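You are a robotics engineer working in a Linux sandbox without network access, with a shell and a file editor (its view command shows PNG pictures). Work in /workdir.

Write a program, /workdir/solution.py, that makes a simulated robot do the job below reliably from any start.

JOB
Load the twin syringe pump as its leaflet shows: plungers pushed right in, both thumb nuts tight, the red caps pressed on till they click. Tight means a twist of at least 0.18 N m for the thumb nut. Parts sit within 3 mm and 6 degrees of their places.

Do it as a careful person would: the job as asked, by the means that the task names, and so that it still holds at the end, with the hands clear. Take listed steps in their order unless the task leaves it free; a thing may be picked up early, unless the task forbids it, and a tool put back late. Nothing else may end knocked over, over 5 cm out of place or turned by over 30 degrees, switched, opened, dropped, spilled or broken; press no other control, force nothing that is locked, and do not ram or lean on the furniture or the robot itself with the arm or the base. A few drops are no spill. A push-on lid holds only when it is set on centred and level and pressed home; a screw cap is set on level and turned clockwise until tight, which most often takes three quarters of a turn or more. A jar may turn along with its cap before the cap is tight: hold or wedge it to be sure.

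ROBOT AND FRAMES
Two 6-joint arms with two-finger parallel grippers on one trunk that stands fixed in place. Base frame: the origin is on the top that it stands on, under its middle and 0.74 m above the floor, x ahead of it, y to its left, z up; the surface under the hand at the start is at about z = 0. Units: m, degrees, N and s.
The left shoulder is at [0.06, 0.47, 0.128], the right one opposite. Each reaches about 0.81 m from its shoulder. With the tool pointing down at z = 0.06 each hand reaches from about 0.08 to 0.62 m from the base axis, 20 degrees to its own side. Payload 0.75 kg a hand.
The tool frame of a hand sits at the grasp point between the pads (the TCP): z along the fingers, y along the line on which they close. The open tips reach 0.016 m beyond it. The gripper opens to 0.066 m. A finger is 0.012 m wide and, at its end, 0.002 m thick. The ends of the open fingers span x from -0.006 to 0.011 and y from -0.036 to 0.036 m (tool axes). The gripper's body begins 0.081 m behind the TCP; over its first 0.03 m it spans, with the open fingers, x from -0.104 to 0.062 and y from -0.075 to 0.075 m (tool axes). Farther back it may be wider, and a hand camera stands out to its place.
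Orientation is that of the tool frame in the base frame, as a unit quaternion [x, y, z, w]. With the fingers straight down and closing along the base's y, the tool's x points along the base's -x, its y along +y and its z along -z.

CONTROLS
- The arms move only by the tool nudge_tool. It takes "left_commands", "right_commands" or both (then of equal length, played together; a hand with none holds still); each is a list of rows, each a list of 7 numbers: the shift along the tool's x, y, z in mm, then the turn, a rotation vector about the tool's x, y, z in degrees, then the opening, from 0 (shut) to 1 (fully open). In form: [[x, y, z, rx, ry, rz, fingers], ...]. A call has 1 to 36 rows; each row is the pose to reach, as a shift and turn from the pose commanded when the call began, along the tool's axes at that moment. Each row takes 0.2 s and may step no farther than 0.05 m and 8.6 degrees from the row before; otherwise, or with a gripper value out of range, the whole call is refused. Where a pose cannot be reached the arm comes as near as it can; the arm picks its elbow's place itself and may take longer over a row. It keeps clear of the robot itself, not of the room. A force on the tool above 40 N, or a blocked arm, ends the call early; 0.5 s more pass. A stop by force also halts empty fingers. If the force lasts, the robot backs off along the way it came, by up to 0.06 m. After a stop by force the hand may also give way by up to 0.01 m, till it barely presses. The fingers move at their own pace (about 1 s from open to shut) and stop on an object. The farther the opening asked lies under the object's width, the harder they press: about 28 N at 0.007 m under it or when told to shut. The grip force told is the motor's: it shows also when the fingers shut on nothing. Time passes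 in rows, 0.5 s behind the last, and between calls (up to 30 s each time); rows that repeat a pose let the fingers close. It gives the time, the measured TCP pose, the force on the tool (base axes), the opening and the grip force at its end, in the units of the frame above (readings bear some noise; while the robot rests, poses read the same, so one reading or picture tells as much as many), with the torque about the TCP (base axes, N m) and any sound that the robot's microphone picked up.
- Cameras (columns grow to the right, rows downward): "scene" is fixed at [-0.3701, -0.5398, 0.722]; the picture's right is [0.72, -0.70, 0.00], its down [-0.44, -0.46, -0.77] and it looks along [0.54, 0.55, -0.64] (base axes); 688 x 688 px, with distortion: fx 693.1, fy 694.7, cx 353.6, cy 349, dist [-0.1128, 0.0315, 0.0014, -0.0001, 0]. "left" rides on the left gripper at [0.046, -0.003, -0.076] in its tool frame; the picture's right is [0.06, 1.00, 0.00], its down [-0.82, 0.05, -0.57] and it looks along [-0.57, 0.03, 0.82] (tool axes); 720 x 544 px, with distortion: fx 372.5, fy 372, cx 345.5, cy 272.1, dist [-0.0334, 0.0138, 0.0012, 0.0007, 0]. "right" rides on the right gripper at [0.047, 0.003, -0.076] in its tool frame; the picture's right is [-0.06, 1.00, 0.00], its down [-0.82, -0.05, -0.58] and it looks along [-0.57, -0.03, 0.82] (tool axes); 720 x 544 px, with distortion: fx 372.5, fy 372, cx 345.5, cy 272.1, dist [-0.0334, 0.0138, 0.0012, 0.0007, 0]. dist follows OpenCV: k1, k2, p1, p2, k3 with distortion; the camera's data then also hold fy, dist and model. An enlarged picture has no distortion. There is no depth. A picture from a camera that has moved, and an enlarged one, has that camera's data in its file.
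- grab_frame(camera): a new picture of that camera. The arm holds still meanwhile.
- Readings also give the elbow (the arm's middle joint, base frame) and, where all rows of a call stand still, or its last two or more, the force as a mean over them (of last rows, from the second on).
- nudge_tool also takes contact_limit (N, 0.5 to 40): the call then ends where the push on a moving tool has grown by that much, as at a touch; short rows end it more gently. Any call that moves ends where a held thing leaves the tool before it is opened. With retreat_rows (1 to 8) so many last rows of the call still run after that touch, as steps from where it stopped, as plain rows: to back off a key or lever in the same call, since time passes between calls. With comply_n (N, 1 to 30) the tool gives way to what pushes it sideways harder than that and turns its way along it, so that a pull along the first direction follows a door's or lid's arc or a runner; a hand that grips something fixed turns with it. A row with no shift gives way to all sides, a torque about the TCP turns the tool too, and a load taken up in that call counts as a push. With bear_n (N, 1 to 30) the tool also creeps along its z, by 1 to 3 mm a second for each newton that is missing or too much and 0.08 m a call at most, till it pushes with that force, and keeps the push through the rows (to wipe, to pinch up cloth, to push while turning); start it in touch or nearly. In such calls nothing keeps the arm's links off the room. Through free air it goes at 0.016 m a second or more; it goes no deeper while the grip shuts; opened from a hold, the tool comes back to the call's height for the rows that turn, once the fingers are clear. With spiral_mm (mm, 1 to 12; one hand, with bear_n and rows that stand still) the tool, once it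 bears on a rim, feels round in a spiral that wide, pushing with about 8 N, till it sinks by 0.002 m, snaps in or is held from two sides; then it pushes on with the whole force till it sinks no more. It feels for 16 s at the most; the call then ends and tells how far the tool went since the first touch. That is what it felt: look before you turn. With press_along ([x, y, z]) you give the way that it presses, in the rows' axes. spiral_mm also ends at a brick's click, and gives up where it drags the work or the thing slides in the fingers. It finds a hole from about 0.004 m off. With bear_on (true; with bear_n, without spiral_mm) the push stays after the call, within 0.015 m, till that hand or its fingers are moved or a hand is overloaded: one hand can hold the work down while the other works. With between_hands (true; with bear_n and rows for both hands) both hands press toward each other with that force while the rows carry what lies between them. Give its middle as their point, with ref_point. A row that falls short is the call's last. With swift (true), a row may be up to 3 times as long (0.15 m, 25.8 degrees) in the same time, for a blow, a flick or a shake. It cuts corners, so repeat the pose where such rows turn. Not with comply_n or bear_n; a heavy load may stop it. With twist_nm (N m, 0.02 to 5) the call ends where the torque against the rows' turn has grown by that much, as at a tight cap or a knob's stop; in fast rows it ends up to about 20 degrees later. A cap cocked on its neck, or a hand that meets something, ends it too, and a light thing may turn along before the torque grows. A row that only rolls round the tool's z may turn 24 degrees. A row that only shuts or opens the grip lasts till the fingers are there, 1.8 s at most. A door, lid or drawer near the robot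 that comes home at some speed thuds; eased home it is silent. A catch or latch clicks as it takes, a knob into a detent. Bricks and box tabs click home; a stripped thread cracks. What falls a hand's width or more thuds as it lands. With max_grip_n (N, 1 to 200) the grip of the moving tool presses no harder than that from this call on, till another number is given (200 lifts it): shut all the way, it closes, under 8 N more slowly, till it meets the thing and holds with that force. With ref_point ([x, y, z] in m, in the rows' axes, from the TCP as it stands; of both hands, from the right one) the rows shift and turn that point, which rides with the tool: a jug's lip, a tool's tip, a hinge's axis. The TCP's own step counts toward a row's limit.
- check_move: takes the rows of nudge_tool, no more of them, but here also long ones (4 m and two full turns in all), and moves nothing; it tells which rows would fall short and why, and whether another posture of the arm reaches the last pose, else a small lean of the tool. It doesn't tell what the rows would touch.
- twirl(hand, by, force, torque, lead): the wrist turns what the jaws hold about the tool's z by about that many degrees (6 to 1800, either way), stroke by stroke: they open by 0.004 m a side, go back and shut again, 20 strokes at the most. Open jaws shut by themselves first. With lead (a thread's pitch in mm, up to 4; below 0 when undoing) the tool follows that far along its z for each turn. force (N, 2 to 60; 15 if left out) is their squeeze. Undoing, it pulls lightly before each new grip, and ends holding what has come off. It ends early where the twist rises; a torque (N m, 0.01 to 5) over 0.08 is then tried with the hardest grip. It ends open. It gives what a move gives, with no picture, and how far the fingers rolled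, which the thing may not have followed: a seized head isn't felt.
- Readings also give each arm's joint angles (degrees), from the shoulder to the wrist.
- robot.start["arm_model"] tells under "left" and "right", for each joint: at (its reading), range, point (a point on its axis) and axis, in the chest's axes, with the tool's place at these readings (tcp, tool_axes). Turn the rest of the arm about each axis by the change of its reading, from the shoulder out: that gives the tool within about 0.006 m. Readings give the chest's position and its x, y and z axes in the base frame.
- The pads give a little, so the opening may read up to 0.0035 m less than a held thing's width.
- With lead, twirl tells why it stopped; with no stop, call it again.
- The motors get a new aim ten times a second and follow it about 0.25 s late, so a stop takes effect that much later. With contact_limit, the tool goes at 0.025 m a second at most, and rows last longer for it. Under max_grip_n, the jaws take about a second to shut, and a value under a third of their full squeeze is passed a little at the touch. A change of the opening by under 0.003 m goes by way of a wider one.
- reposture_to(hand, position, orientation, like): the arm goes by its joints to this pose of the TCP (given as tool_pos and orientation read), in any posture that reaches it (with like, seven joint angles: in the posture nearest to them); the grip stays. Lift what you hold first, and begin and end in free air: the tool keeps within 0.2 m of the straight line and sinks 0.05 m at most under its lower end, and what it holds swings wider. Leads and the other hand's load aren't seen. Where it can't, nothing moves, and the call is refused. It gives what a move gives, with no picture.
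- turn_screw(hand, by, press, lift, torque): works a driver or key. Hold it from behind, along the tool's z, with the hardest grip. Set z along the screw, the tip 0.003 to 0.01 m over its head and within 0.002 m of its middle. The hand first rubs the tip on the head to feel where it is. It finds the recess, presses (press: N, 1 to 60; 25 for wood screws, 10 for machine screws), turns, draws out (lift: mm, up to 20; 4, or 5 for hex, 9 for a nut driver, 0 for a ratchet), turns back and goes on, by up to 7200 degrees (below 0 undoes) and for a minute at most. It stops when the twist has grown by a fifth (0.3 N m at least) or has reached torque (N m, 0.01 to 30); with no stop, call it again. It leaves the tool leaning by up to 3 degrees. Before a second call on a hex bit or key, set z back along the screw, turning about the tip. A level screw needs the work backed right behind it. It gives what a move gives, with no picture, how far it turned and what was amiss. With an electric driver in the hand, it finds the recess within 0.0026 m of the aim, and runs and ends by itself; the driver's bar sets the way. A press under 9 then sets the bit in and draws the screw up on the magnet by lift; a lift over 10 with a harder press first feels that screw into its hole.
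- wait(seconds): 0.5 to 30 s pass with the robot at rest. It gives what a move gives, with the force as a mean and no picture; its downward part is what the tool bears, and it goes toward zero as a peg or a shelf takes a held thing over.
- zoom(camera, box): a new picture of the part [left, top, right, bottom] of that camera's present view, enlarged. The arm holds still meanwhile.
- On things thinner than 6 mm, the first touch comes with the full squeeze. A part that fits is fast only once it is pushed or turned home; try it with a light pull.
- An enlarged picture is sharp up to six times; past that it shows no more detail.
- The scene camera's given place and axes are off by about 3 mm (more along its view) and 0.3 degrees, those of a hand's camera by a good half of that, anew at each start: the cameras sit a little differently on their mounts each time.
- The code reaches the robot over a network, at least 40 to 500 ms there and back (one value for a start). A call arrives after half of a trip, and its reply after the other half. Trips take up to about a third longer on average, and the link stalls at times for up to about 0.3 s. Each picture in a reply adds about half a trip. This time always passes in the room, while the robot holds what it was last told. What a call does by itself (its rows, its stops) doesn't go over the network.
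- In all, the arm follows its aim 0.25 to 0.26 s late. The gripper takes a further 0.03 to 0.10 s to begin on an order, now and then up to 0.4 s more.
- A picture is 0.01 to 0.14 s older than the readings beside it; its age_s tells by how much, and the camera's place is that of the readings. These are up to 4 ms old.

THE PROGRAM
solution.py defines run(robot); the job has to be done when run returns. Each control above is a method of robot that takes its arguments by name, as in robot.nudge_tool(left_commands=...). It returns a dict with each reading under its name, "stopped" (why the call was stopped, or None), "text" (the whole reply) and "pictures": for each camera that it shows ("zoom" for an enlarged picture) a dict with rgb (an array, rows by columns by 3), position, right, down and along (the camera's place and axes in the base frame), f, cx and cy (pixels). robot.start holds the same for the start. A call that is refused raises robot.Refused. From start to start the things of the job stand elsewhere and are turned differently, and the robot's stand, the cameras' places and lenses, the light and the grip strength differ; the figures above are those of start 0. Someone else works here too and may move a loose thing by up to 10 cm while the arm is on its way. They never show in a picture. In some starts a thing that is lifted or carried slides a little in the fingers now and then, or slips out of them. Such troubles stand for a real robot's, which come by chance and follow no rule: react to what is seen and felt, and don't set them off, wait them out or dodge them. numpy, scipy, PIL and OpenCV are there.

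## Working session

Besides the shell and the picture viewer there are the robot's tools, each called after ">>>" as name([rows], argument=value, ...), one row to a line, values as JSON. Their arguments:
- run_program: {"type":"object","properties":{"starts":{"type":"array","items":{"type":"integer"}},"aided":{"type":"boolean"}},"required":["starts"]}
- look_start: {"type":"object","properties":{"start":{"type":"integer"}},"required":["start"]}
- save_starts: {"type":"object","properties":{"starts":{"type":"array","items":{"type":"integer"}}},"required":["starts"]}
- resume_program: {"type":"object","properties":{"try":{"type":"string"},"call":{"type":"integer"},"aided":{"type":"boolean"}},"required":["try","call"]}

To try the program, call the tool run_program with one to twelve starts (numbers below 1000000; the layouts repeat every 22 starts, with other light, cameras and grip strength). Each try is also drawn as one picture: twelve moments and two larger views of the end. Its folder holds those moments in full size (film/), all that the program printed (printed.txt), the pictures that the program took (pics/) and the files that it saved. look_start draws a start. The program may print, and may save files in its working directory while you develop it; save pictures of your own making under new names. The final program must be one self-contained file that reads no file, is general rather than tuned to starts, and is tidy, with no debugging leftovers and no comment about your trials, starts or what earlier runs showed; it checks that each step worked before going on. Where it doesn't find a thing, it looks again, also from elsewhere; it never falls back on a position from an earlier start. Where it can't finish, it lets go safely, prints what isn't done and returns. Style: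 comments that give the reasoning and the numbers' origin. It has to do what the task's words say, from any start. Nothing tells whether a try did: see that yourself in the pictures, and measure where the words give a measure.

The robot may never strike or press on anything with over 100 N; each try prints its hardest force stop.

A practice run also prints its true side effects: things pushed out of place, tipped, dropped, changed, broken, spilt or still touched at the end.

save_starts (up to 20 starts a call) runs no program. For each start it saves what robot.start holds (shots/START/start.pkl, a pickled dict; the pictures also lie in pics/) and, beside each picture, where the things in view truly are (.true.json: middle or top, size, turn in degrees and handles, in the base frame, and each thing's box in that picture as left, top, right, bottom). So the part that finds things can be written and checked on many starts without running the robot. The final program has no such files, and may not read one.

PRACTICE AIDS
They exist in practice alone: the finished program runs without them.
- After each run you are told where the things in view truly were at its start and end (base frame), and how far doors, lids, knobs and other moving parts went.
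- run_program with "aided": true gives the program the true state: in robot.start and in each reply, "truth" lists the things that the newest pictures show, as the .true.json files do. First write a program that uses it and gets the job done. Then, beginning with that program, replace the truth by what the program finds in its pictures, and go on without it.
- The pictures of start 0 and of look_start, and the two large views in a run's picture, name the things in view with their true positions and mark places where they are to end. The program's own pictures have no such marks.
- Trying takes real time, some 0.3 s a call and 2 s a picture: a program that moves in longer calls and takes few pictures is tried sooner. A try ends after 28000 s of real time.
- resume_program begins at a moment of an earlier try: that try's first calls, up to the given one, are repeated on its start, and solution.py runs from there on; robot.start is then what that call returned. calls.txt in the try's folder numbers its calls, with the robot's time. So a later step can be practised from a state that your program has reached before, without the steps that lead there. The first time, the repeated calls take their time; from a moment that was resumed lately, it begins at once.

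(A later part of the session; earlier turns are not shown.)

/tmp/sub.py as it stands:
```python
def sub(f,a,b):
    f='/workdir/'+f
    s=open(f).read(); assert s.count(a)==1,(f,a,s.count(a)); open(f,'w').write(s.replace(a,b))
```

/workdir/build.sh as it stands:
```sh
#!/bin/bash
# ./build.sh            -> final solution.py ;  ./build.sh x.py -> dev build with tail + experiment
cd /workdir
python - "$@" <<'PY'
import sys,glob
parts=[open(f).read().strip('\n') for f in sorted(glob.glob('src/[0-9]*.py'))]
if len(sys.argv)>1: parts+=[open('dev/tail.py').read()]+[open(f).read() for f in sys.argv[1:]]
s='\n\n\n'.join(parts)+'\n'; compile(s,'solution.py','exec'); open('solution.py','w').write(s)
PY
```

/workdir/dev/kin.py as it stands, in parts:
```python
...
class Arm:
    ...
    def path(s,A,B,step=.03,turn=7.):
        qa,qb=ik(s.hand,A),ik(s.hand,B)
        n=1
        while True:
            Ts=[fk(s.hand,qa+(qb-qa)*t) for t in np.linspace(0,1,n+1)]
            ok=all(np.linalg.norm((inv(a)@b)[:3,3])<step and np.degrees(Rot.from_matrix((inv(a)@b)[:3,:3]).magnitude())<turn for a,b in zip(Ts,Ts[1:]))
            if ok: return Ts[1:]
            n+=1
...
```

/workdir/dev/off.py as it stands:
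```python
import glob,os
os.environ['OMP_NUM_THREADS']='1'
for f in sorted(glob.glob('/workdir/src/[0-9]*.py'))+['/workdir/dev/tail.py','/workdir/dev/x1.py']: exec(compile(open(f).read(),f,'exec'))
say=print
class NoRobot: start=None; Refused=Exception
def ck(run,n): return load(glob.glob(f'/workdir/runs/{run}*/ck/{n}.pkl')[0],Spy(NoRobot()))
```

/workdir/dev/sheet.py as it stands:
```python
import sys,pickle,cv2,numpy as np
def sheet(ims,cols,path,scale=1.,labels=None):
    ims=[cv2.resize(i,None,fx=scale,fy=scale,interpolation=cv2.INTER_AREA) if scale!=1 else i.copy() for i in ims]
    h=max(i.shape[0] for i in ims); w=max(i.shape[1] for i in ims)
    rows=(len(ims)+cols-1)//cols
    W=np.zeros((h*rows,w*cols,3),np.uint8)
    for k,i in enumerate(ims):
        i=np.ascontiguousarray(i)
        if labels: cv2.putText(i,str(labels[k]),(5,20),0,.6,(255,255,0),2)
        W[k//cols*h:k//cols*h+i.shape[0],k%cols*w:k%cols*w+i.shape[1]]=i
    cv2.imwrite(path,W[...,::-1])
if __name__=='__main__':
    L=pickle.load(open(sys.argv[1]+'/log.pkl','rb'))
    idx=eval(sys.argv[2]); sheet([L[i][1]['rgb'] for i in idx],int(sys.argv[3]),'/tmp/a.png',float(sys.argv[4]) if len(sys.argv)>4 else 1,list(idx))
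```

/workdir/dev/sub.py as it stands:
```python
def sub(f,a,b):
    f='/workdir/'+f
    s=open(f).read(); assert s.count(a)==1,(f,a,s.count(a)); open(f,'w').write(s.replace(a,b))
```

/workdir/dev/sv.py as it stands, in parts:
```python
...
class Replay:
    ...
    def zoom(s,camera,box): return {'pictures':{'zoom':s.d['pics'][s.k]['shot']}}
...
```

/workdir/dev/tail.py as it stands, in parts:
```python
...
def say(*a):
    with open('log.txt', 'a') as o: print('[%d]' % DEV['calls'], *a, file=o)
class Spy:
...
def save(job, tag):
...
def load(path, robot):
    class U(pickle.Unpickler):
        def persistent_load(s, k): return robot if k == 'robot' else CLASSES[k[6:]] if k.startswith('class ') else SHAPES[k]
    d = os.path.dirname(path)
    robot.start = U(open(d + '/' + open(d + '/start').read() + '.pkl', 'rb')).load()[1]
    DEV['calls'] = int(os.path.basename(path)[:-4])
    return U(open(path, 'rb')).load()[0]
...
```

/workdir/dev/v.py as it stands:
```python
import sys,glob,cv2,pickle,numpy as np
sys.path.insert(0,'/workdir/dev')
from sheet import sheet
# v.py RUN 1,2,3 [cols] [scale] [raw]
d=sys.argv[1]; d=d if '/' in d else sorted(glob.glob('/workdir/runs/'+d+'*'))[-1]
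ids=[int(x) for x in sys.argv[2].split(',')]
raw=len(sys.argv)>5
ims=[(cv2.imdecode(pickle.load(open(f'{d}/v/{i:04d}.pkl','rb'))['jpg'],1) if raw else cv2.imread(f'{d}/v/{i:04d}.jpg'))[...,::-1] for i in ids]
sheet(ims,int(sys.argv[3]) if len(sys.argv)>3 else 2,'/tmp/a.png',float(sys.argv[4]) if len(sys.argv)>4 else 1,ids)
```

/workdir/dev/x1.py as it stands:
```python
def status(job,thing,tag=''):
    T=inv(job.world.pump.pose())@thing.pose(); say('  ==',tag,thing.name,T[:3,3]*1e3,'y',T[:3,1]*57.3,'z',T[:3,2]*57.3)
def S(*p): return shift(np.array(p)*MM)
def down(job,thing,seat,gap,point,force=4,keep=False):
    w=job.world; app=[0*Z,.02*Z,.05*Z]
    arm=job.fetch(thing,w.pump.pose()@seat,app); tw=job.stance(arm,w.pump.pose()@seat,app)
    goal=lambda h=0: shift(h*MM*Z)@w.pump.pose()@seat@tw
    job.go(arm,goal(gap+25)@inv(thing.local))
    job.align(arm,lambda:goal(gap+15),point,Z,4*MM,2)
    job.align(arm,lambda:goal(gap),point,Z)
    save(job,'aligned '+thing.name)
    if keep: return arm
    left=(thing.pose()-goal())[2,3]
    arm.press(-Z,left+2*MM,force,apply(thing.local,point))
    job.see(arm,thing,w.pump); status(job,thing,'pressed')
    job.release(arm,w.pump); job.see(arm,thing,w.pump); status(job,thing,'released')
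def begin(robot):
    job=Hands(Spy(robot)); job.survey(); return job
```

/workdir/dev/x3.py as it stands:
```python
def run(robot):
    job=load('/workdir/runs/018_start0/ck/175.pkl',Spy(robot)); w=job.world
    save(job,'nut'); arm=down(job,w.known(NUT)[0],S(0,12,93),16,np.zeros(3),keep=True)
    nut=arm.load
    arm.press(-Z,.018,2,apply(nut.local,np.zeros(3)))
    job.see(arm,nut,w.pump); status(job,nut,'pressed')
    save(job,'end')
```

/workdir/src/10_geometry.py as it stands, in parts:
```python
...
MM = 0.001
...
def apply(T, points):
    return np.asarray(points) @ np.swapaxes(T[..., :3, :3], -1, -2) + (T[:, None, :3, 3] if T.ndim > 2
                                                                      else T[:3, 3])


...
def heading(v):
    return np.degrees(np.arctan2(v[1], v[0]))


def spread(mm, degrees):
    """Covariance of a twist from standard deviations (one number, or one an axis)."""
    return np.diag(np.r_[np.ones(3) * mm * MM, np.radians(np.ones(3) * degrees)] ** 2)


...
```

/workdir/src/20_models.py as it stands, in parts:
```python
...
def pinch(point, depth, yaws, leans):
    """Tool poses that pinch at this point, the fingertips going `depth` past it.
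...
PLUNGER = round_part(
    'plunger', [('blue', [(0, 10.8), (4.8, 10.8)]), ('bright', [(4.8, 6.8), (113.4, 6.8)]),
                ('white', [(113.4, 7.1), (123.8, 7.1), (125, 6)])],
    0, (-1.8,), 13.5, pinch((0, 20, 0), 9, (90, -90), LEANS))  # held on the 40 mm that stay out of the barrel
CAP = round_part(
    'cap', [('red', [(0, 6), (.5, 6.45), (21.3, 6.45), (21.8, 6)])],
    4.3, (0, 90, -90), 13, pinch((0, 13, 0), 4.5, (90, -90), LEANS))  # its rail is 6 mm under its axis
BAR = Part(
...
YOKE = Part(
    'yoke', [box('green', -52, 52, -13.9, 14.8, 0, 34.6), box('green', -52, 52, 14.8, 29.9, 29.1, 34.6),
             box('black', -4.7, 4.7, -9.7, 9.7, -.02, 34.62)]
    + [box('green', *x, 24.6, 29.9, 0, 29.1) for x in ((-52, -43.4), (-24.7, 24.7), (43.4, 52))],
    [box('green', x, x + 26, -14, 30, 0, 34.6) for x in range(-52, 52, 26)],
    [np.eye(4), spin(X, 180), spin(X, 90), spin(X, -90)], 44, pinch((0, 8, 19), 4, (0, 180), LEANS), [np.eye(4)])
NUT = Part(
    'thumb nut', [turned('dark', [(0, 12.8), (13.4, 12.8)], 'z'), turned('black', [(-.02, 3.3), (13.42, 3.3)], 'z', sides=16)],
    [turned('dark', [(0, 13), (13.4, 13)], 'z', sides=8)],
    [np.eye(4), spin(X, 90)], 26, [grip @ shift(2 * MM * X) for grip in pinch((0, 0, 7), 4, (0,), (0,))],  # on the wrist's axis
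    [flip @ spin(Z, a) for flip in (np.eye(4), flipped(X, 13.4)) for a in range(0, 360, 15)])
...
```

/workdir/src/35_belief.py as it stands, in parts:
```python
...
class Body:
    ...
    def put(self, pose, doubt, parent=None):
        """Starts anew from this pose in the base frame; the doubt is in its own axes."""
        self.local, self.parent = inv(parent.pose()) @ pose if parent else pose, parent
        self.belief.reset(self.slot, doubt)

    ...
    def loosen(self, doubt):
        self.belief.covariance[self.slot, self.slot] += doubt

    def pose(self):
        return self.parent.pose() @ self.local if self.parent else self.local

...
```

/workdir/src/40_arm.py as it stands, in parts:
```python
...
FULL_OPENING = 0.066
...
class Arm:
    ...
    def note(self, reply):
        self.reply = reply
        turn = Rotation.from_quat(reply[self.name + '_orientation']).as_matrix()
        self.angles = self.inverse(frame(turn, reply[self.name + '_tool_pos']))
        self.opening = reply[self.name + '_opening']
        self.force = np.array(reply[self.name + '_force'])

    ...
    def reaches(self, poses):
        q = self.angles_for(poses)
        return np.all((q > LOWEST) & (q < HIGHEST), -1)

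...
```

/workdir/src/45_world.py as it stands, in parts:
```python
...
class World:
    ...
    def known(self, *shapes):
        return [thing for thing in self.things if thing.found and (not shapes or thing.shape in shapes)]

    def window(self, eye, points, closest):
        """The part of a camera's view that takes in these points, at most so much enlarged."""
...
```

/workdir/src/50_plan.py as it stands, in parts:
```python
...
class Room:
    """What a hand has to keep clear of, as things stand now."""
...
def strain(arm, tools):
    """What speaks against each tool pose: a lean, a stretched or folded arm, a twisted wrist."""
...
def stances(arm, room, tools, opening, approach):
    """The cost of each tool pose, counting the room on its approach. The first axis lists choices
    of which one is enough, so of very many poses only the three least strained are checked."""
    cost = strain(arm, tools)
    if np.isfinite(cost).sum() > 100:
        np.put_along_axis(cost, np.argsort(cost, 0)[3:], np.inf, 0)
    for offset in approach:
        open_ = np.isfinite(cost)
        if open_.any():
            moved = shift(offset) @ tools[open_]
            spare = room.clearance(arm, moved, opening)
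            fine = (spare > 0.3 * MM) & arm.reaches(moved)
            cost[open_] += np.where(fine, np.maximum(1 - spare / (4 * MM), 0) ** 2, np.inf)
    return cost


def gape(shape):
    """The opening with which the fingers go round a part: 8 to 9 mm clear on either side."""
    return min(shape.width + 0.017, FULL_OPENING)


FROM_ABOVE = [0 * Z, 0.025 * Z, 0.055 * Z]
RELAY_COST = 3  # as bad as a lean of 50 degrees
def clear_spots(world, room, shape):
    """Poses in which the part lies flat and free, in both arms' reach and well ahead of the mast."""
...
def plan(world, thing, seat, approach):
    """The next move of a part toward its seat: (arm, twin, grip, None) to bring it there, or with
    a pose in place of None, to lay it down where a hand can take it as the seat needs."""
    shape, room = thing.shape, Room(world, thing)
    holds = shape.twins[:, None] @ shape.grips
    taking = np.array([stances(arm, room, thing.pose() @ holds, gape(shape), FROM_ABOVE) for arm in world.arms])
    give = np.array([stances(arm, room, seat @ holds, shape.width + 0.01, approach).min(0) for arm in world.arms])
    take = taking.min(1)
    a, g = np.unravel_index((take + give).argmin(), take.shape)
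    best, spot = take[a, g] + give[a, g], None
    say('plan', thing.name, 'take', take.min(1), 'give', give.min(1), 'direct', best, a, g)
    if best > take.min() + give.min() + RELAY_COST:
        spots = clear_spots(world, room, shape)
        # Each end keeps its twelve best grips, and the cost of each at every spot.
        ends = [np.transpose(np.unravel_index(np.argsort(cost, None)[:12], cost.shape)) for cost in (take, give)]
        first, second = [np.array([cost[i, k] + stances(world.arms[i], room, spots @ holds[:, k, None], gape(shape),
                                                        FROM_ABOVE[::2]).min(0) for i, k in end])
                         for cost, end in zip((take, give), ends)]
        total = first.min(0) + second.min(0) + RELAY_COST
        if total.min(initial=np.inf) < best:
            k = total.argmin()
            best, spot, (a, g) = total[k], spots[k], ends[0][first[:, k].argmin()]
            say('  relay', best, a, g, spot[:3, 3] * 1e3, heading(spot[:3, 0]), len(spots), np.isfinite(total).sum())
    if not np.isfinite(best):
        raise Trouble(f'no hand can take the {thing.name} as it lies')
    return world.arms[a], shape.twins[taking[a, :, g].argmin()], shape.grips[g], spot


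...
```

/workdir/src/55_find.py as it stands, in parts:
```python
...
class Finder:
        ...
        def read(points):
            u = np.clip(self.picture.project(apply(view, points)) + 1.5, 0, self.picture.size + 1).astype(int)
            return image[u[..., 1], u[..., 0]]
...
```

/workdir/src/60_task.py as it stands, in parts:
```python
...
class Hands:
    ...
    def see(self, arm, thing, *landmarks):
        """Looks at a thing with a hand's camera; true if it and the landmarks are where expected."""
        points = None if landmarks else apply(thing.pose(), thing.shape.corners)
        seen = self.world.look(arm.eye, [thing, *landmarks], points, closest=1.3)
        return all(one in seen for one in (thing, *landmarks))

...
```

>>> resume_program(try="018_start0", call=175)

```text
start 0: the program crashed; ended at 292 s after 0 calls; force stops 0; side effects: none; picture: runs/019_start0/film.png
truly, at the start (base frame, m): syringe pump middle [0.18, 0.12, 0.056], turned -90.0 degrees; syringe barrel middle [0.08, -0.114, 0.029], turned -95.0 degrees; plunger middle [0.185, -0.116, 0.029], turned -94.0 degrees; syringe barrel middle [0.13, -0.113, 0.029], turned -93.0 degrees; plunger middle [0.235, -0.116, 0.029], turned -78.0 degrees; clamp bar middle [-0.011, -0.247, 0.005], turned -135.0 degrees; pusher yoke middle [0.332, -0.216, 0.017], turned 94.0 degrees; tip cap middle [0.08, -0.225, 0.029], turned 0.0 degrees; thumb nut middle [0.161, -0.234, 0.017], turned -99.0 degrees; tip cap middle [0.125, -0.225, 0.029], turned 0.0 degrees; thumb nut middle [0.256, -0.271, 0.017], turned 79.0 degrees; green collection tube middle [0.399, -0.552, 0.043], turned -90.0 degrees; red collection tube middle [0.355, -0.552, 0.043], turned -90.0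 degrees; vacuum gauge middle [0.449, -0.552, 0.03], turned -90.0 degrees; blue collection tube middle [0.311, -0.552, 0.043], turned -90.0 degrees; extraction cartridge middle [0.399, -0.6, 0.043], turned -90.0 degrees
truly, at the end (base frame, m): syringe pump middle [0.18, 0.12, 0.056], turned -90.0 degrees; syringe barrel middle [0.146, 0.164, 0.082], turned -89.0 degrees; plunger middle [0.185, -0.116, 0.029], turned -91.0 degrees; syringe barrel middle [0.214, 0.165, 0.082], turned -93.0 degrees; plunger middle [0.235, -0.116, 0.029], turned -90.0 degrees; clamp bar middle [0.179, 0.133, 0.096], turned -91.0 degrees; pusher yoke middle [0.332, -0.216, 0.017], turned 94.0 degrees; tip cap middle [0.08, -0.225, 0.029], turned 0.0 degrees; thumb nut middle [0.161, -0.234, 0.017], turned -99.0 degrees; tip cap middle [0.125, -0.225, 0.029], turned 0.0 degrees; thumb nut middle [0.256, -0.271, 0.017], turned 79.0 degrees; parts board middle [0.16, -0.205, 0.013], turned -90.0 degrees
Traceback (most recent call last):
  File "solution.py", line 1702, in run
    save(job,'nut'); arm=down(job,w.known(NUT)[0],S(0,12,93),16,np.zeros(3),keep=True)
                         ~~~~^^^^^^^^^^^^^^^^^^^^^^^^^^^^^^^^^^^^^^^^^^^^^^^^^^^^^^^^^
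  File "solution.py", line 1684, in down
    arm=job.fetch(thing,w.pump.pose()@seat,app); tw=job.stance(arm,w.pump.pose()@seat,app)
  File "solution.py", line 1582, in fetch
    arm, twin, grip, spot = plan(self.world, thing, seat, approach)
                            ~~~~^^^^^^^^^^^^^^^^^^^^^^^^^^^^^^^^^^^
  File "solution.py", line 1181, in plan
    raise Trouble(f'no hand can take the {thing.name} as it lies')
<run_path>.Trouble: no hand can take the thumb nut as it lies
```

```bash
cd /workdir && grep -v guess runs/019_start0/log.txt | cut -c1-170
```

```text
[175] CHECKPOINT nut
[175] plan thumb nut take [inf 0.3] give [0.1 inf] direct inf 0 0
```

```bash
cd /workdir && python - <<'E'
exec(open('dev/sub.py').read())
sub('src/50_plan.py','''    of which one is enough, so of very many poses only the three least strained are checked."""
    cost = strain(arm, tools)
    if np.isfinite(cost).sum() > 100:
        np.put_along_axis(cost, np.argsort(cost, 0)[3:], np.inf, 0)''','''    of which one is enough, so of very many poses only the least strained are checked."""
    cost = strain(arm, tools)
    cases = max(np.isfinite(cost).any(0).sum(), 1)
    np.put_along_axis(cost, np.argsort(cost, 0)[max(1000 // cases, 3):], np.inf, 0)''')
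E
cat > /tmp/t.py <<'E'
exec(open('/workdir/dev/off.py').read())
job=ck('018',175); w=job.world
app=[0*Z,.02*Z,.05*Z]
for thing,seat in zip(w.known(NUT)+w.known(YOKE)+w.known(PLUNGER)+w.known(CAP),(S(0,12,93),S(0,-66.2,93.6),S(0,-66.2,58.7),S(34,-49.5,75),S(-34,-49.5,75),S(34,86,75),S(-34,86,75))):
    t=time.time()
    if thing.shape is PLUNGER: app=[0*Z,-.04*Y,-.085*Y]
    if thing.shape is CAP: app=[.002*Y,.015*Y,.015*Y+.03*Z]
    try: plan(w,thing,w.pump.pose()@seat,app)
    except Trouble as e: print(e)
    print(time.time()-t)
room=Room(w,w.known(NUT)[0]); sp=clear_spots(w,room,NUT); print(sp[:,:3,3]*1e3)
E
python /tmp/t.py | head -90
```

```text
plan thumb nut take [inf 0.3] give [0.1 inf] direct inf 0 0
  relay 4.52809344377164 1 0 [280. -20.   0.] 0.0 37 7
4.972472190856934
plan thumb nut take [inf  0.] give [0.  0.5] direct 0.5814563933149269 1 0
0.20787811279296875
plan yoke take [inf 0.7] give [0.3 0.8] direct 2.444965466688676 1 5
0.25268125534057617
plan plunger take [2.  0.4] give [1.7 2.1] direct 3.331612730421758 1 6
0.8129291534423828
plan plunger take [1.6 0.3] give [0.8 1. ] direct 1.36916341166544 1 6
0.8770990371704102
plan cap take [inf 0.9] give [0.1 inf] direct inf 0 0
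  relay 5.59947471986245 1 15 [110.9 -60.   15.7] 90.0 488 74
57.155637979507446
plan cap take [inf 0.9] give [ 0. inf] direct inf 0 0
  relay 5.509283517370455 1 15 [110.9 -60.   15.7] 90.0 488 57
57.50478529930115
[[ 100.  -120.     9.7]
 [ 100.   -20.     0. ]
 [ 115.  -120.     9.7]
 [ 130.  -120.     9.7]
 [ 145.  -120.     9.7]
 [ 160.  -120.     9.7]
 [ 265.   -20.     0. ]
 [ 265.    -0.     0. ]
 [ 265.    20.     0. ]
 [ 265.    40.     0. ]
 [ 265.    60.     0. ]
 [ 265.    80.     0. ]
 [ 265.   100.     0. ]
 [ 280.   -20.     0. ]
 [ 280.    -0.     0. ]
 [ 280.    20.     0. ]
 [ 280.    40.     0. ]
 [ 280.    60.     0. ]
 [ 280.    80.     0. ]
 [ 280.   100.     0. ]
 [ 295.  -100.     0. ]
 [ 295.   -80.     0. ]
 [ 295.   -60.     0. ]
 [ 295.   -40.     0. ]
 [ 295.   -20.     0. ]
 [ 295.    -0.     0. ]
 [ 295.    20.     0. ]
 [ 295.    40.     0. ]
 [ 295.    60.     0. ]
 [ 295.    80.     0. ]
 [ 295.   100.     0. ]
 [ 310.    -0.     0. ]
 [ 310.    20.     0. ]
 [ 310.    40.     0. ]
 [ 310.    60.     0. ]
 [ 310.    80.     0. ]
 [ 325.    80.     0. ]]
```

```bash
cd /workdir && python - <<'E'
exec(open('dev/sub.py').read())
s=open('src/50_plan.py').read()
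a=s.index('        spots = clear_spots(world, room, shape)'); b=s.index("    if not np.isfinite(best):")
s=s[:a]+'''        spots = clear_spots(world, room, shape)
        # Each end keeps its eight best grips. Strain is quickly told, so it sets the order of the spots.
        ends = [[(cost[i, k], i, k) for i, k in zip(*np.unravel_index(np.argsort(cost, None)[:8], cost.shape))
                 if np.isfinite(cost[i, k])] for cost in (take, give)]
        least = sum(np.min([cost + strain(world.arms[i], spots @ holds[:, k, None]).min(0) for cost, i, k in end], 0)
                    for end in ends) + RELAY_COST
        for n in np.argsort(least):
            if least[n] >= best - 0.2:
                break
            first, second = [min((cost + stances(world.arms[i], room, spots[n] @ holds[:, k], gape(shape),
                                                 FROM_ABOVE[::2]).min(), i, k) for cost, i, k in end) for end in ends]
            if first[0] + second[0] + RELAY_COST < best:
                best, spot, (a, g) = first[0] + second[0] + RELAY_COST, spots[n], first[1:]
                say('  relay', best, a, g, spot[:3, 3] * 1e3, heading(spot[:3, 0]), len(spots), least[n])
'''+s[b:]
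s=s.replace("if best > take.min() + give.min() + RELAY_COST:","if take.min() + give.min() + RELAY_COST < best:")
open('src/50_plan.py','w').write(s)
sub('src/50_plan.py','''            fine = (spare > 0.3 * MM) & arm.reaches(moved)''','''            fine = (spare > -0.5 * MM) & arm.reaches(moved)''')
sub('src/20_models.py','pinch((0, 13, 0), 4.5,','pinch((0, 13, 0), 3.5,')
E
python /tmp/t.py | head -30 | grep -v '^ *\['
```

```text
plan thumb nut take [inf 0.3] give [0.1 inf] direct inf 0 0
  relay 5.139735759164996 1 0 [295.  -0.   0.] 0.0 37 3.350618645482591
  relay 4.74739025169726 1 0 [265.  -0.   0.] 0.0 37 3.3534821637469547
  relay 4.52809344377164 1 0 [280. -20.   0.] 0.0 37 3.3624936329373547
1.4151885509490967
plan thumb nut take [inf  0.] give [0.  0.5] direct 0.5814563933149269 1 0
0.25316762924194336
plan yoke take [inf 0.7] give [0.3 0.8] direct 2.444965466688676 1 5
0.274228572845459
plan plunger take [2.  0.4] give [1.  1.6] direct 2.1066367923695277 1 6
0.9169507026672363
plan plunger take [1.6 0.3] give [0.8 1. ] direct 1.36916341166544 1 6
0.7871065139770508
plan cap take [3.4 0.5] give [0.1 inf] direct inf 0 0
  relay 5.699996537587462 1 17 [290.9  -0.    6. ] 90.0 488 4.048503503136978
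  relay 5.558301382946188 1 17 [290.9 -20.    6. ] 90.0 488 4.058359689462499
  relay 5.371242677742162 1 16 [275.9  20.    6. ] 90.0 488 4.071533663702038
  relay 5.244871833431862 1 16 [155.9 -60.   15.7] 90.0 488 4.319262439803776
  relay 5.1509251726331575 1 16 [140.9 -60.   15.7] 90.0 488 4.341245718181119
29.378339052200317
plan cap take [3.2 0.5] give [ 0. inf] direct inf 0 0
  relay 5.732152750358595 1 17 [290.9  -0.    6. ] 90.0 488 4.008934149325221
  relay 5.5904575957173215 1 17 [290.9 -20.    6. ] 90.0 488 4.018790335650742
  relay 5.3316733239304055 1 16 [275.9  20.    6. ] 90.0 488 4.031964309890281
  relay 5.198401424388662 1 15 [155.9 -60.   15.7] 90.0 488 4.27969308599202
  relay 5.086372940248549 1 15 [140.9 -60.   15.7] 90.0 488 4.301676364369363
25.104207277297974
```

```bash
cd /workdir && python - <<'E'
exec(open('dev/sub.py').read())
sub('src/50_plan.py','''        for n in np.argsort(least):
            if least[n] >= best - 0.2:''','''        for tried, n in enumerate(np.argsort(least)):
            if least[n] >= best - 0.03 * tried:  # the longer the search, the more a spot has to promise''')
import sys; sys.path.insert(0,'dev')
from sheet import sheet
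import cv2,pickle,numpy as np
a=cv2.imread('runs/002_start0/pics/007_zoom.png')[...,::-1][420:660,350:600]
b=cv2.imdecode(pickle.load(open('runs/018_start0/v/0175.pkl','rb'))['jpg'],1)[...,::-1]
sheet([cv2.resize(a,None,fx=2.2,fy=2.2,interpolation=cv2.INTER_CUBIC),b],2,'/tmp/a.png',1)
E
```

```text
(no output)
```

View /tmp/a.png

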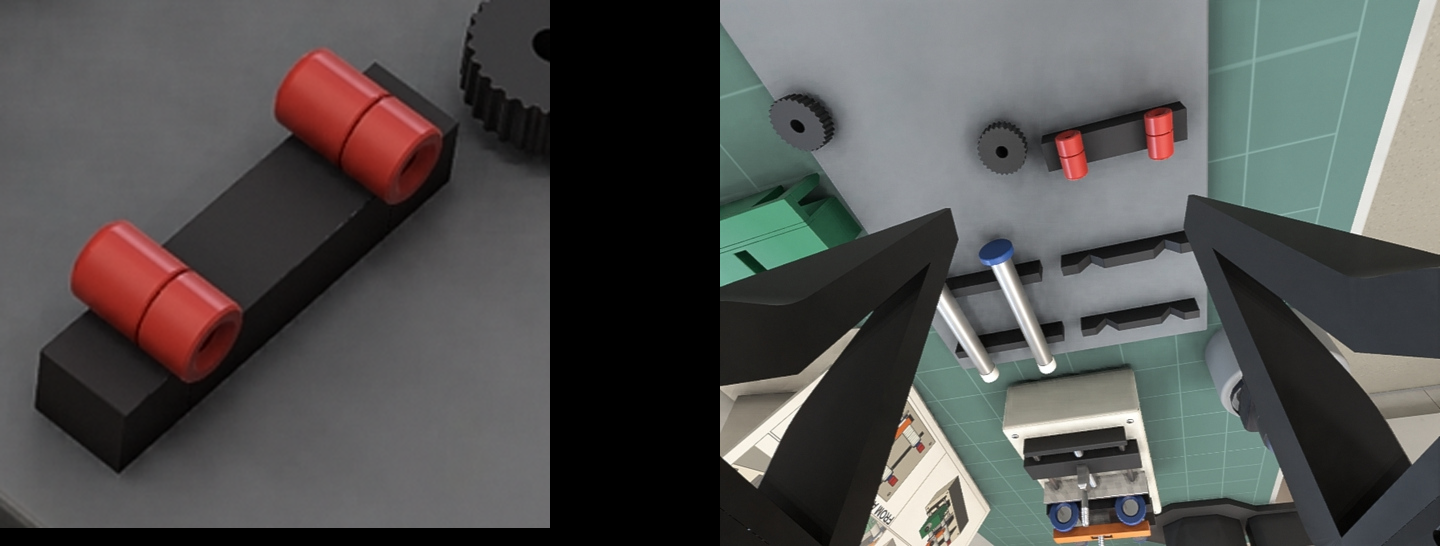

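```bash
cd /workdir && ./build.sh dev/x1.py dev/x3.py
```

```text
(no output)
```

>>> resume_program(try="018_start0", call=175)

```text
start 0: the program ran to its end; ended at 405 s after 68 calls; force stops 0; side effects: sp nut0 is still touched; picture: runs/020_start0/film.png
truly, at the start (base frame, m): syringe pump middle [0.18, 0.12, 0.056], turned -90.0 degrees; syringe barrel middle [0.08, -0.114, 0.029], turned -95.0 degrees; plunger middle [0.185, -0.116, 0.029], turned -94.0 degrees; syringe barrel middle [0.13, -0.113, 0.029], turned -93.0 degrees; plunger middle [0.235, -0.116, 0.029], turned -78.0 degrees; clamp bar middle [-0.011, -0.247, 0.005], turned -135.0 degrees; pusher yoke middle [0.332, -0.216, 0.017], turned 94.0 degrees; tip cap middle [0.08, -0.225, 0.029], turned 0.0 degrees; thumb nut middle [0.161, -0.234, 0.017], turned -99.0 degrees; tip cap middle [0.125, -0.225, 0.029], turned 0.0 degrees; thumb nut middle [0.256, -0.271, 0.017], turned 79.0 degrees; green collection tube middle [0.399, -0.552, 0.043], turned -90.0 degrees; red collection tube middle [0.355, -0.552, 0.043], turned -90.0 degrees; vacuum gauge middle [0.449, -0.552, 0.03], turned -90.0 degrees; blue collection tube middle [0.311, -0.552, 0.043], turned -90.0 degrees; extraction cartridge middle [0.399, -0.6, 0.043], turned -90.0 degrees
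truly, at the end (base frame, m): syringe pump middle [0.18, 0.12, 0.056], turned -90.0 degrees; syringe barrel middle [0.146, 0.164, 0.082], turned -93.0 degrees; plunger middle [0.185, -0.116, 0.029], turned -88.0 degrees; syringe barrel middle [0.214, 0.165, 0.082], turned -93.0 degrees; plunger middle [0.235, -0.116, 0.029], turned -87.0 degrees; clamp bar middle [0.179, 0.133, 0.096], turned -91.0 degrees; pusher yoke middle [0.332, -0.216, 0.017], turned 94.0 degrees; tip cap middle [0.08, -0.225, 0.029], turned 0.0 degrees; thumb nut middle [0.18, 0.132, 0.113], turned 65.0 degrees; tip cap middle [0.125, -0.225, 0.029], turned 0.0 degrees; thumb nut middle [0.256, -0.271, 0.017], turned 79.0 degrees; syringe pump leaflet middle [0.445, 0.084, 0.133], turned -98.0 degrees; blue collection tube middle [0.311, -0.552, 0.043], turned -90.0 degrees; red collection tube middle [0.355, -0.552, 0.043], turned -90.0 degrees; extraction cartridge middle [0.313, -0.599, 0.043], turned -90.0 degrees; extraction cartridge middle [0.355, -0.598, 0.043], turned -90.0 degrees
```

```bash
cd /workdir && grep -v guess runs/020_start0/log.txt | cut -c1-150
```

```text
[175] CHECKPOINT nut
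[175] plan thumb nut take [inf 0.3] give [0.1 inf] direct inf 0 0
[175]   relay 5.139735759164996 1 0 [295.  -0.   0.] 0.0 37 3.350618645482591
[175]   relay 4.74739025169726 1 0 [265.  -0.   0.] 0.0 37 3.3534821637469547
[175]   relay 4.52809344377164 1 0 [280. -20.   0.] 0.0 37 3.3624936329373547
[178] look right board 0.81/180 thumb 0.65/59 cam [ 2.1 -0.2  1.  -0.3 -0.3 -0.1] 0.2s
[181] look right board 0.85/118 thumb 0.64/68 cam [ 0.2 -0.   0.3 -0.1 -0.   0. ] 0.6s
[183] look right board 0.81/99 thumb 0.54/84 cam [-0.1  0.1  0.3  0.1  0.   0. ] 0.7s
[189] look right board 0.83/153 thumb 0.58/51 cam [ 0.5  0.1  0.2 -0.1  0.  -0.1] 0.9s
[189] held [ 1.  -0.2 -3.1 -0.6 -1.  -0.5] 0.0241 28.1
[191] look right pump 0.98/63 board 0.92/46 thumb 0.63/39 cam [ 1.6 -0.7  1.6  0.   0.   0.1] 0.1s
[197]    press gone 4.1 push 0.0 [-0.9 -1.2  0. ] F [-1.1 -3.4  2.4]
[198]    press gone 6.8 push 0.0 [-0.4 -0.3  0. ] F [-0.1 -0.3  3.4]
[199]    press gone 8.2 push 0.0 [-0.3  0.1  0. ] F [-2.5 -5.5  6.2]
[200]    press gone 8.2 push 0.0 [-0.2  0.2  0. ] F [-2.6 -3.6  7.8]
[201]    press gone 8.2 push 0.7 [-0.1  0.5  0. ] F [ 2.1  5.7 11.3]
[202]    press gone 8.3 push 1.3 [0.4 0.7 0. ] F [ 2.2  5.1 11.4]
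[203]    press gone 8.5 push 2.0 [0.5 0.9 0. ] F [ 2.3  5.7 12.2]
[207] look right pump 0.97/36 board 0.91/67 thumb 0.56/61 cam [-0.2  0.3  0.2  0.1  0.   0. ] 0.7s
[207] plan thumb nut take [1.2 0.9] give [0.1 inf] direct 1.3115575799465984 0 0
[214] look left pump 0.96/62 board 0.38/75 thumb 0.52/63 | pump 0.96/63 thumb 0.52/63 cam [ 0.3 -1.1  0.7 -0.2  0.  -0.1] 2.1s
[217] look left pump 0.95/39 board 0.38/44 thumb 0.53/75 | pump 0.95/39 thumb 0.54/76 cam [ 0.1  0.   0.2 -0.1 -0.1 -0. ] 1.1s
[219] look left pump 0.88/22 board 0.61/29 thumb 0.50/88 cam [-0.2  0.3  3.   0.7 -0.4 -0.2] 0.7s
[227] look left pump 0.94/33 board 0.63/76 thumb 0.51/57 cam [-0.1  0.4 -2.1  0.4  0.2 -0.3] 1.0s
[227] held [ 0.2  0.3 -2.4  0.9  0.8  0. ] 0.0246 28.6
[230] look left pump 0.82/284 board 0.51/36 thumb 0.54/27 cam [ 0.5  0.4 -0.5 -0.  -0.3 -0.2] 1.5s
[230] align [ 1.1 -0.7 -3.1] [-1.5 -0.9  0.5]
[231] look left pump 0.81/282 board 0.55/37 thumb 0.60/27 cam [-0.1 -0.1 -0.1 -0.  -0.   0. ] 0.8s
[231] align [ 1.6 -0.7 -3.1] [-1.7 -0.8  0.5]
[235] look left pump 0.88/244 board 0.69/22 thumb 0.51/40 cam [-0.  -0.1 -0.3  0.1  0.1  0.1] 1.5s
[235] align [0.6 0.  0.5] [ 0.   0.7 -0. ]
[235] CHECKPOINT aligned thumb nut
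[236]    press gone 2.9 push 0.0 [0.  1.2 0. ] F [-0.2 -0.6  4.1]
[237]    press gone 5.4 push 0.0 [0.6 1.2 0. ] F [0.1 1.5 6.3]
[238]    press gone 5.4 push 0.0 [0.7 1.1 0. ] F [ 1.3  1.5 13.1]
[239]    press gone 5.4 push 0.7 [0.7 1.1 0. ] F [-2.3  7.2 10.7]
[240]    press gone 5.4 push 1.3 [0.7 1.1 0. ] F [-0.2  3.  13.8]
[241]    press gone 5.4 push 2.0 [0.7 1.  0. ] F [-1.9 10.6 12.7]
[243] look left pump 0.89/244 board 0.77/19 thumb 0.62/38 cam [-0.3  0.  -0.  -0.   0.  -0. ] 0.3s
[243]   == pressed thumb nut [ -0.4  12.6 100.6] y [49.6 28.7  0.3] z [ 0.4 -1.2 57.3]
[243] CHECKPOINT end
```

```bash
cd /workdir && python dev/v.py 020 183,217,235,243 2 1
```

```text
(no output)
```

View /tmp/a.png

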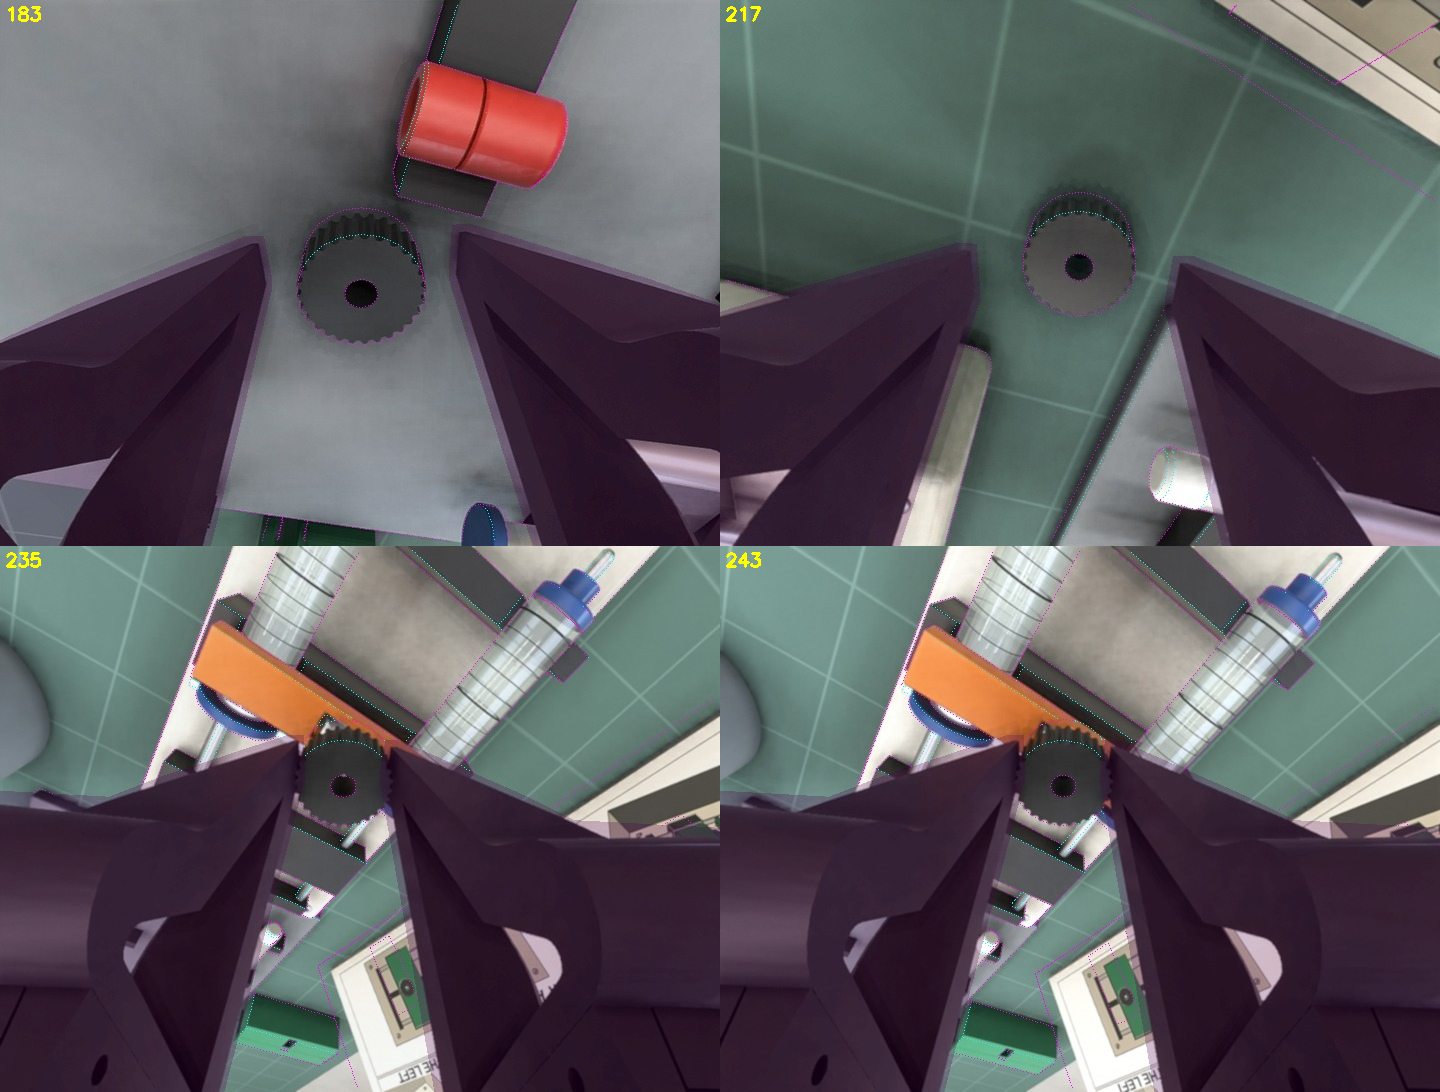

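```bash
cd /workdir && cat > dev/x3.py <<'E'
def run(robot):
    job=load('/workdir/runs/020_start0/ck/243.pkl',Spy(robot)); w=job.world; arm=w.left; nut=arm.load
    save(job,'start')
    nut.put(nut.pose(),spread(1,1),w.pump); arm.load=None
    for k in range(4):
        r=job.robot.twirl(hand='left',by=1800,force=15,torque=0.25,lead=1)
        say(r['text']); say({k:v for k,v in r.items() if k not in('text','pictures') and 'right' not in k})
        arm.note(r); arm.aim=arm.angles; arm.play=np.zeros(6); arm.fingers=arm.opening/FULL_OPENING
        nut.loosen(spread([.1,.1,3],.1))
        job.see(arm,nut,w.pump); status(job,nut,'twirled')
        job.robot.zoom(camera='scene',box=w.window(w.scene,apply(nut.pose(),NUT.corners),6))
        save(job,'tw')
        if 'tight' in r['text'] or r['stopped']: break
E
./build.sh dev/x1.py dev/x3.py
```

```text
(no output)
```

>>> resume_program(try="020_start0", call=243)

```text
start 0: the program ran to its end; ended at 445 s after 3 calls; force stops 0; side effects: sp nut0 is still touched; picture: runs/021_start0/film.png
truly, at the start (base frame, m): syringe pump middle [0.18, 0.12, 0.056], turned -90.0 degrees; syringe barrel middle [0.08, -0.114, 0.029], turned -95.0 degrees; plunger middle [0.185, -0.116, 0.029], turned -94.0 degrees; syringe barrel middle [0.13, -0.113, 0.029], turned -93.0 degrees; plunger middle [0.235, -0.116, 0.029], turned -78.0 degrees; clamp bar middle [-0.011, -0.247, 0.005], turned -135.0 degrees; pusher yoke middle [0.332, -0.216, 0.017], turned 94.0 degrees; tip cap middle [0.08, -0.225, 0.029], turned 0.0 degrees; thumb nut middle [0.161, -0.234, 0.017], turned -99.0 degrees; tip cap middle [0.125, -0.225, 0.029], turned 0.0 degrees; thumb nut middle [0.256, -0.271, 0.017],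 turned 79.0 degrees; green collection tube middle [0.399, -0.552, 0.043], turned -90.0 degrees; red collection tube middle [0.355, -0.552, 0.043], turned -90.0 degrees; vacuum gauge middle [0.449, -0.552, 0.03], turned -90.0 degrees; blue collection tube middle [0.311, -0.552, 0.043], turned -90.0 degrees; extraction cartridge middle [0.399, -0.6, 0.043], turned -90.0 degrees
truly, at the end (base frame, m): syringe pump middle [0.18, 0.12, 0.056], turned -90.0 degrees; syringe barrel middle [0.146, 0.164, 0.082], turned -111.0 degrees; plunger middle [0.185, -0.116, 0.029], turned -87.0 degrees; syringe barrel middle [0.214, 0.165, 0.082], turned -113.0 degrees; plunger middle [0.235, -0.116, 0.029], turned -86.0 degrees; clamp bar middle [0.179, 0.133, 0.096], turned -91.0 degrees; pusher yoke middle [0.332, -0.216, 0.017], turned 94.0 degrees; tip cap middle [0.08, -0.225, 0.029], turned 0.0 degrees; thumb nut middle [0.18, 0.132, 0.113], turned -86.0 degrees; tip cap middle [0.125, -0.225, 0.029], turned 0.0 degrees; thumb nut middle [0.256, -0.271, 0.017], turned 79.0 degrees; syringe pump leaflet middle [0.445, 0.084, 0.133], turned -98.0 degrees; blue collection tube middle [0.311, -0.552, 0.043], turned -90.0 degrees; red collection tube middle [0.355, -0.552, 0.043], turned -90.0 degrees; extraction cartridge middle [0.313, -0.599, 0.043], turned -90.0 degrees; extraction cartridge middle [0.355, -0.598, 0.043], turned -90.0 degrees
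```

```bash
cd /workdir && grep -v "^right_\|^chest" runs/021_start0/log.txt | cut -c1-700; ls runs/021_start0/pics | tail
```

```text
[243] CHECKPOINT start
[244] STOPPED twirl the arm has no room for the strokes
[244] time_s: 443.4
left_tool_pos: [0.1819, 0.1272, 0.1268]
left_orientation: [0.822, -0.568, 0.029, -0.023]
left_force: [2.9, 1.9, 0.0]
left_ft_torque: [-0.09, 0.13, 0.04]
left_opening: 0.0246
left_finger_force: 14.2
left_joint angles: [72.7, 3.3, 0.0, 105.8, -4.5, 70.0, -175.1]
left_elbow: [0.082, 0.3981, 0.4251]
fingers rolled: 162.0
strokes: 5
stopped: the arm has no room for the strokes
[244] {'stopped': 'the arm has no room for the strokes', 'time_s': 443.4, 'left_tool_pos': [0.1819, 0.1272, 0.1268], 'left_orientation': [0.822, -0.568, 0.029, -0.023], 'left_force': [2.9, 1.9, 0.0], 'left_ft_torque': [-0.09, 0.13, 0.04], 'left_opening': 0.0246, 'left_finger_force': 14.2, 'left_joint angles': [72.7, 3.3, 0.0, 105.8, -4.5, 70.0, -175.1], 'left_elbow': [0.082, 0.3981, 0.4251], 'chest position': [-0.0, 0.0, 0.128], 'chest axes': [[1.0, 0.0, 0.0], [0.0, 1.0, 0.0], [0.0, 0.0, 1.0]], 'fingers rolled': 162.0, 'strokes': 5}
[245] look left pump 0.72/275 thumb 0.57/32 cam [-1.2 -0.9 -1.3 -0.2  0.6  0.2] 1.0s
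[245]   == twirled thumb nut [-0.6 13.4 98.2] y [49.6 28.7  0.2] z [ 0.5 -1.2 57.3]
[246] CHECKPOINT tw
287_zoom.json
287_zoom.png
290_zoom.json
290_zoom.png
291_zoom.json
291_zoom.png
```

```bash
cd /workdir && grep -A22 "^--- 243\|^--- 242" runs/020_start0/replies.txt | grep "^left\|^---\|time"; tail -5 runs/021_start0/calls.txt; python - <<'E'
import sys; sys.path.insert(0,'dev')
from sheet import sheet
import cv2
sheet([cv2.imread('runs/021_start0/v/0245.jpg')[...,::-1],cv2.imread('runs/021_start0/pics/291_zoom.png')[...,::-1]],2,'/tmp/a.png',.9)
import pickle
s=pickle.load(open('shots/0/start.pkl','rb')); print([ (j['at'],j['range'],j['axis']) for j in s['arm_model']['left']['joints']] if 'joints' in s['arm_model']['left'] else s['arm_model']['left'])
E
```

```text
--- 242 nudge_tool {}
time_s: 405.2
left_tool_pos: [0.1826, 0.1264, 0.1273]
left_orientation: [0.533, 0.846, 0.018, 0.024]
left_force: [-1.2, 8.0, -0.4]
left_ft_torque: [-0.19, -0.08, -0.06]
left_opening: 0.0246
left_finger_force: 27.6
left_joint angles: [72.2, 3.5, 0.0, 105.3, -3.6, 70.4, 8.9]
left_elbow: [0.0857, 0.3963, 0.426]
left joints allow a turn about the tool's z of: [180.0, -160.0]
--- 243 zoom {'camera': 'left', 'box': [0, 0, 720, 544]}
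0.98 times; it has an f, cx and cy of its own
242 405.3 s nudge_tool
243 405.4 s zoom
244 443.4 s twirl
245 443.5 s zoom
246 444.9 s zoom
{'at': [-0.35, -3.34, 0.0, 86.17, 0.0, 98.25, -0.38], 'range': [[-175.0, 175.0], [-104.0, 70.0], [0.0, 0.0], [2.0, 178.0], [-175.0, 175.0], [-105.0, 126.0], [-175.0, 175.0]], 'point': [[0.06, 0.47, -0.048], [0.06, 0.47, 0.0], [0.06, 0.47, 0.0], [0.102, 0.4703, 0.303], [0.3004, 0.4715, 0.328], [0.3996, 0.4721, 0.3404], [0.3976, 0.4721, 0.2357]], 'axis': [[0.0, 0.0, -1.0], [-0.0061, 1.0, 0.0], [0.0, 0.0, 0.0], [-0.0061, 1.0, 0.0], [-0.9922, -0.006, -0.1248], [-0.0061, 1.0, 0.0001], [0.0189, 0.0, 0.9998]], 'slides': [False, False, False, False, False, False, False], 'tcp': [0.3959, 0.4721, 0.1407], 'tool_axes': [[-0.9998, -0.0002, 0.0181], [-0.0002, 1.0, 0.0], [-0.0181, 0.0, -0.9998]]}
```

View /tmp/a.png

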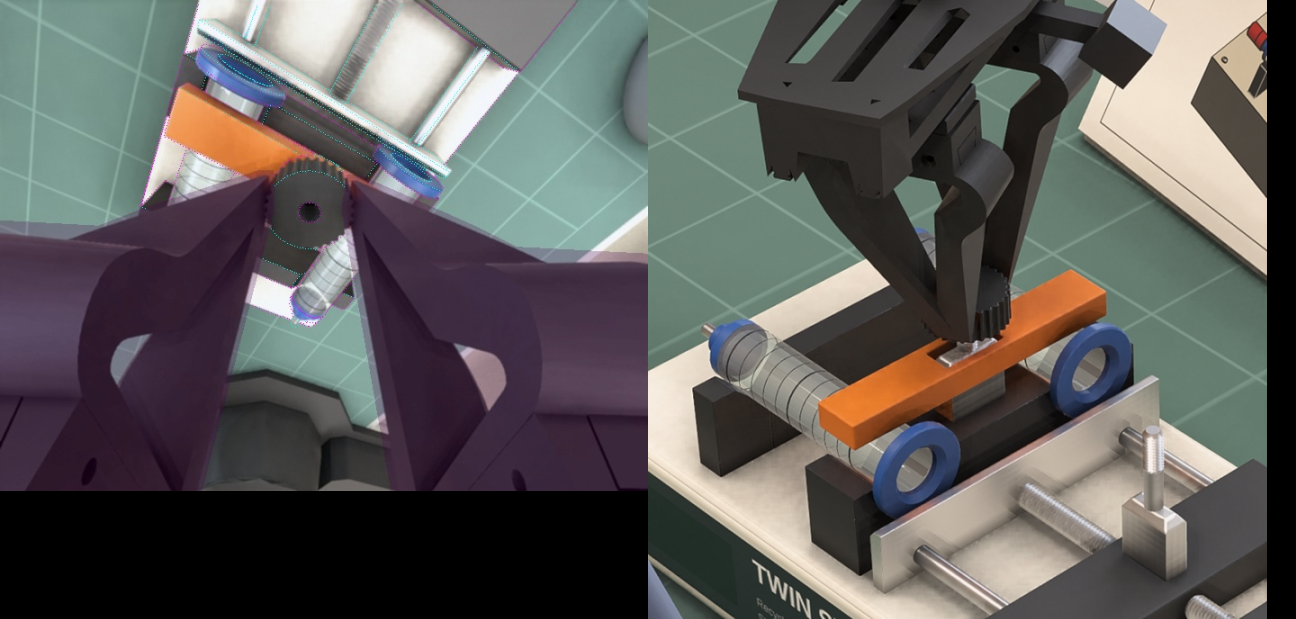

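```bash
cd /workdir && ls runs/021_start0/film; cat runs/021_start0/printed.txt | head
```

```text
00_292s.png
01_308s.png
02_308s.png
03_326s.png
04_346s.png
05_346s.png
06_365s.png
07_365s.png
08_386s.png
09_443s.png
10_443s.png
11_445s.png
```

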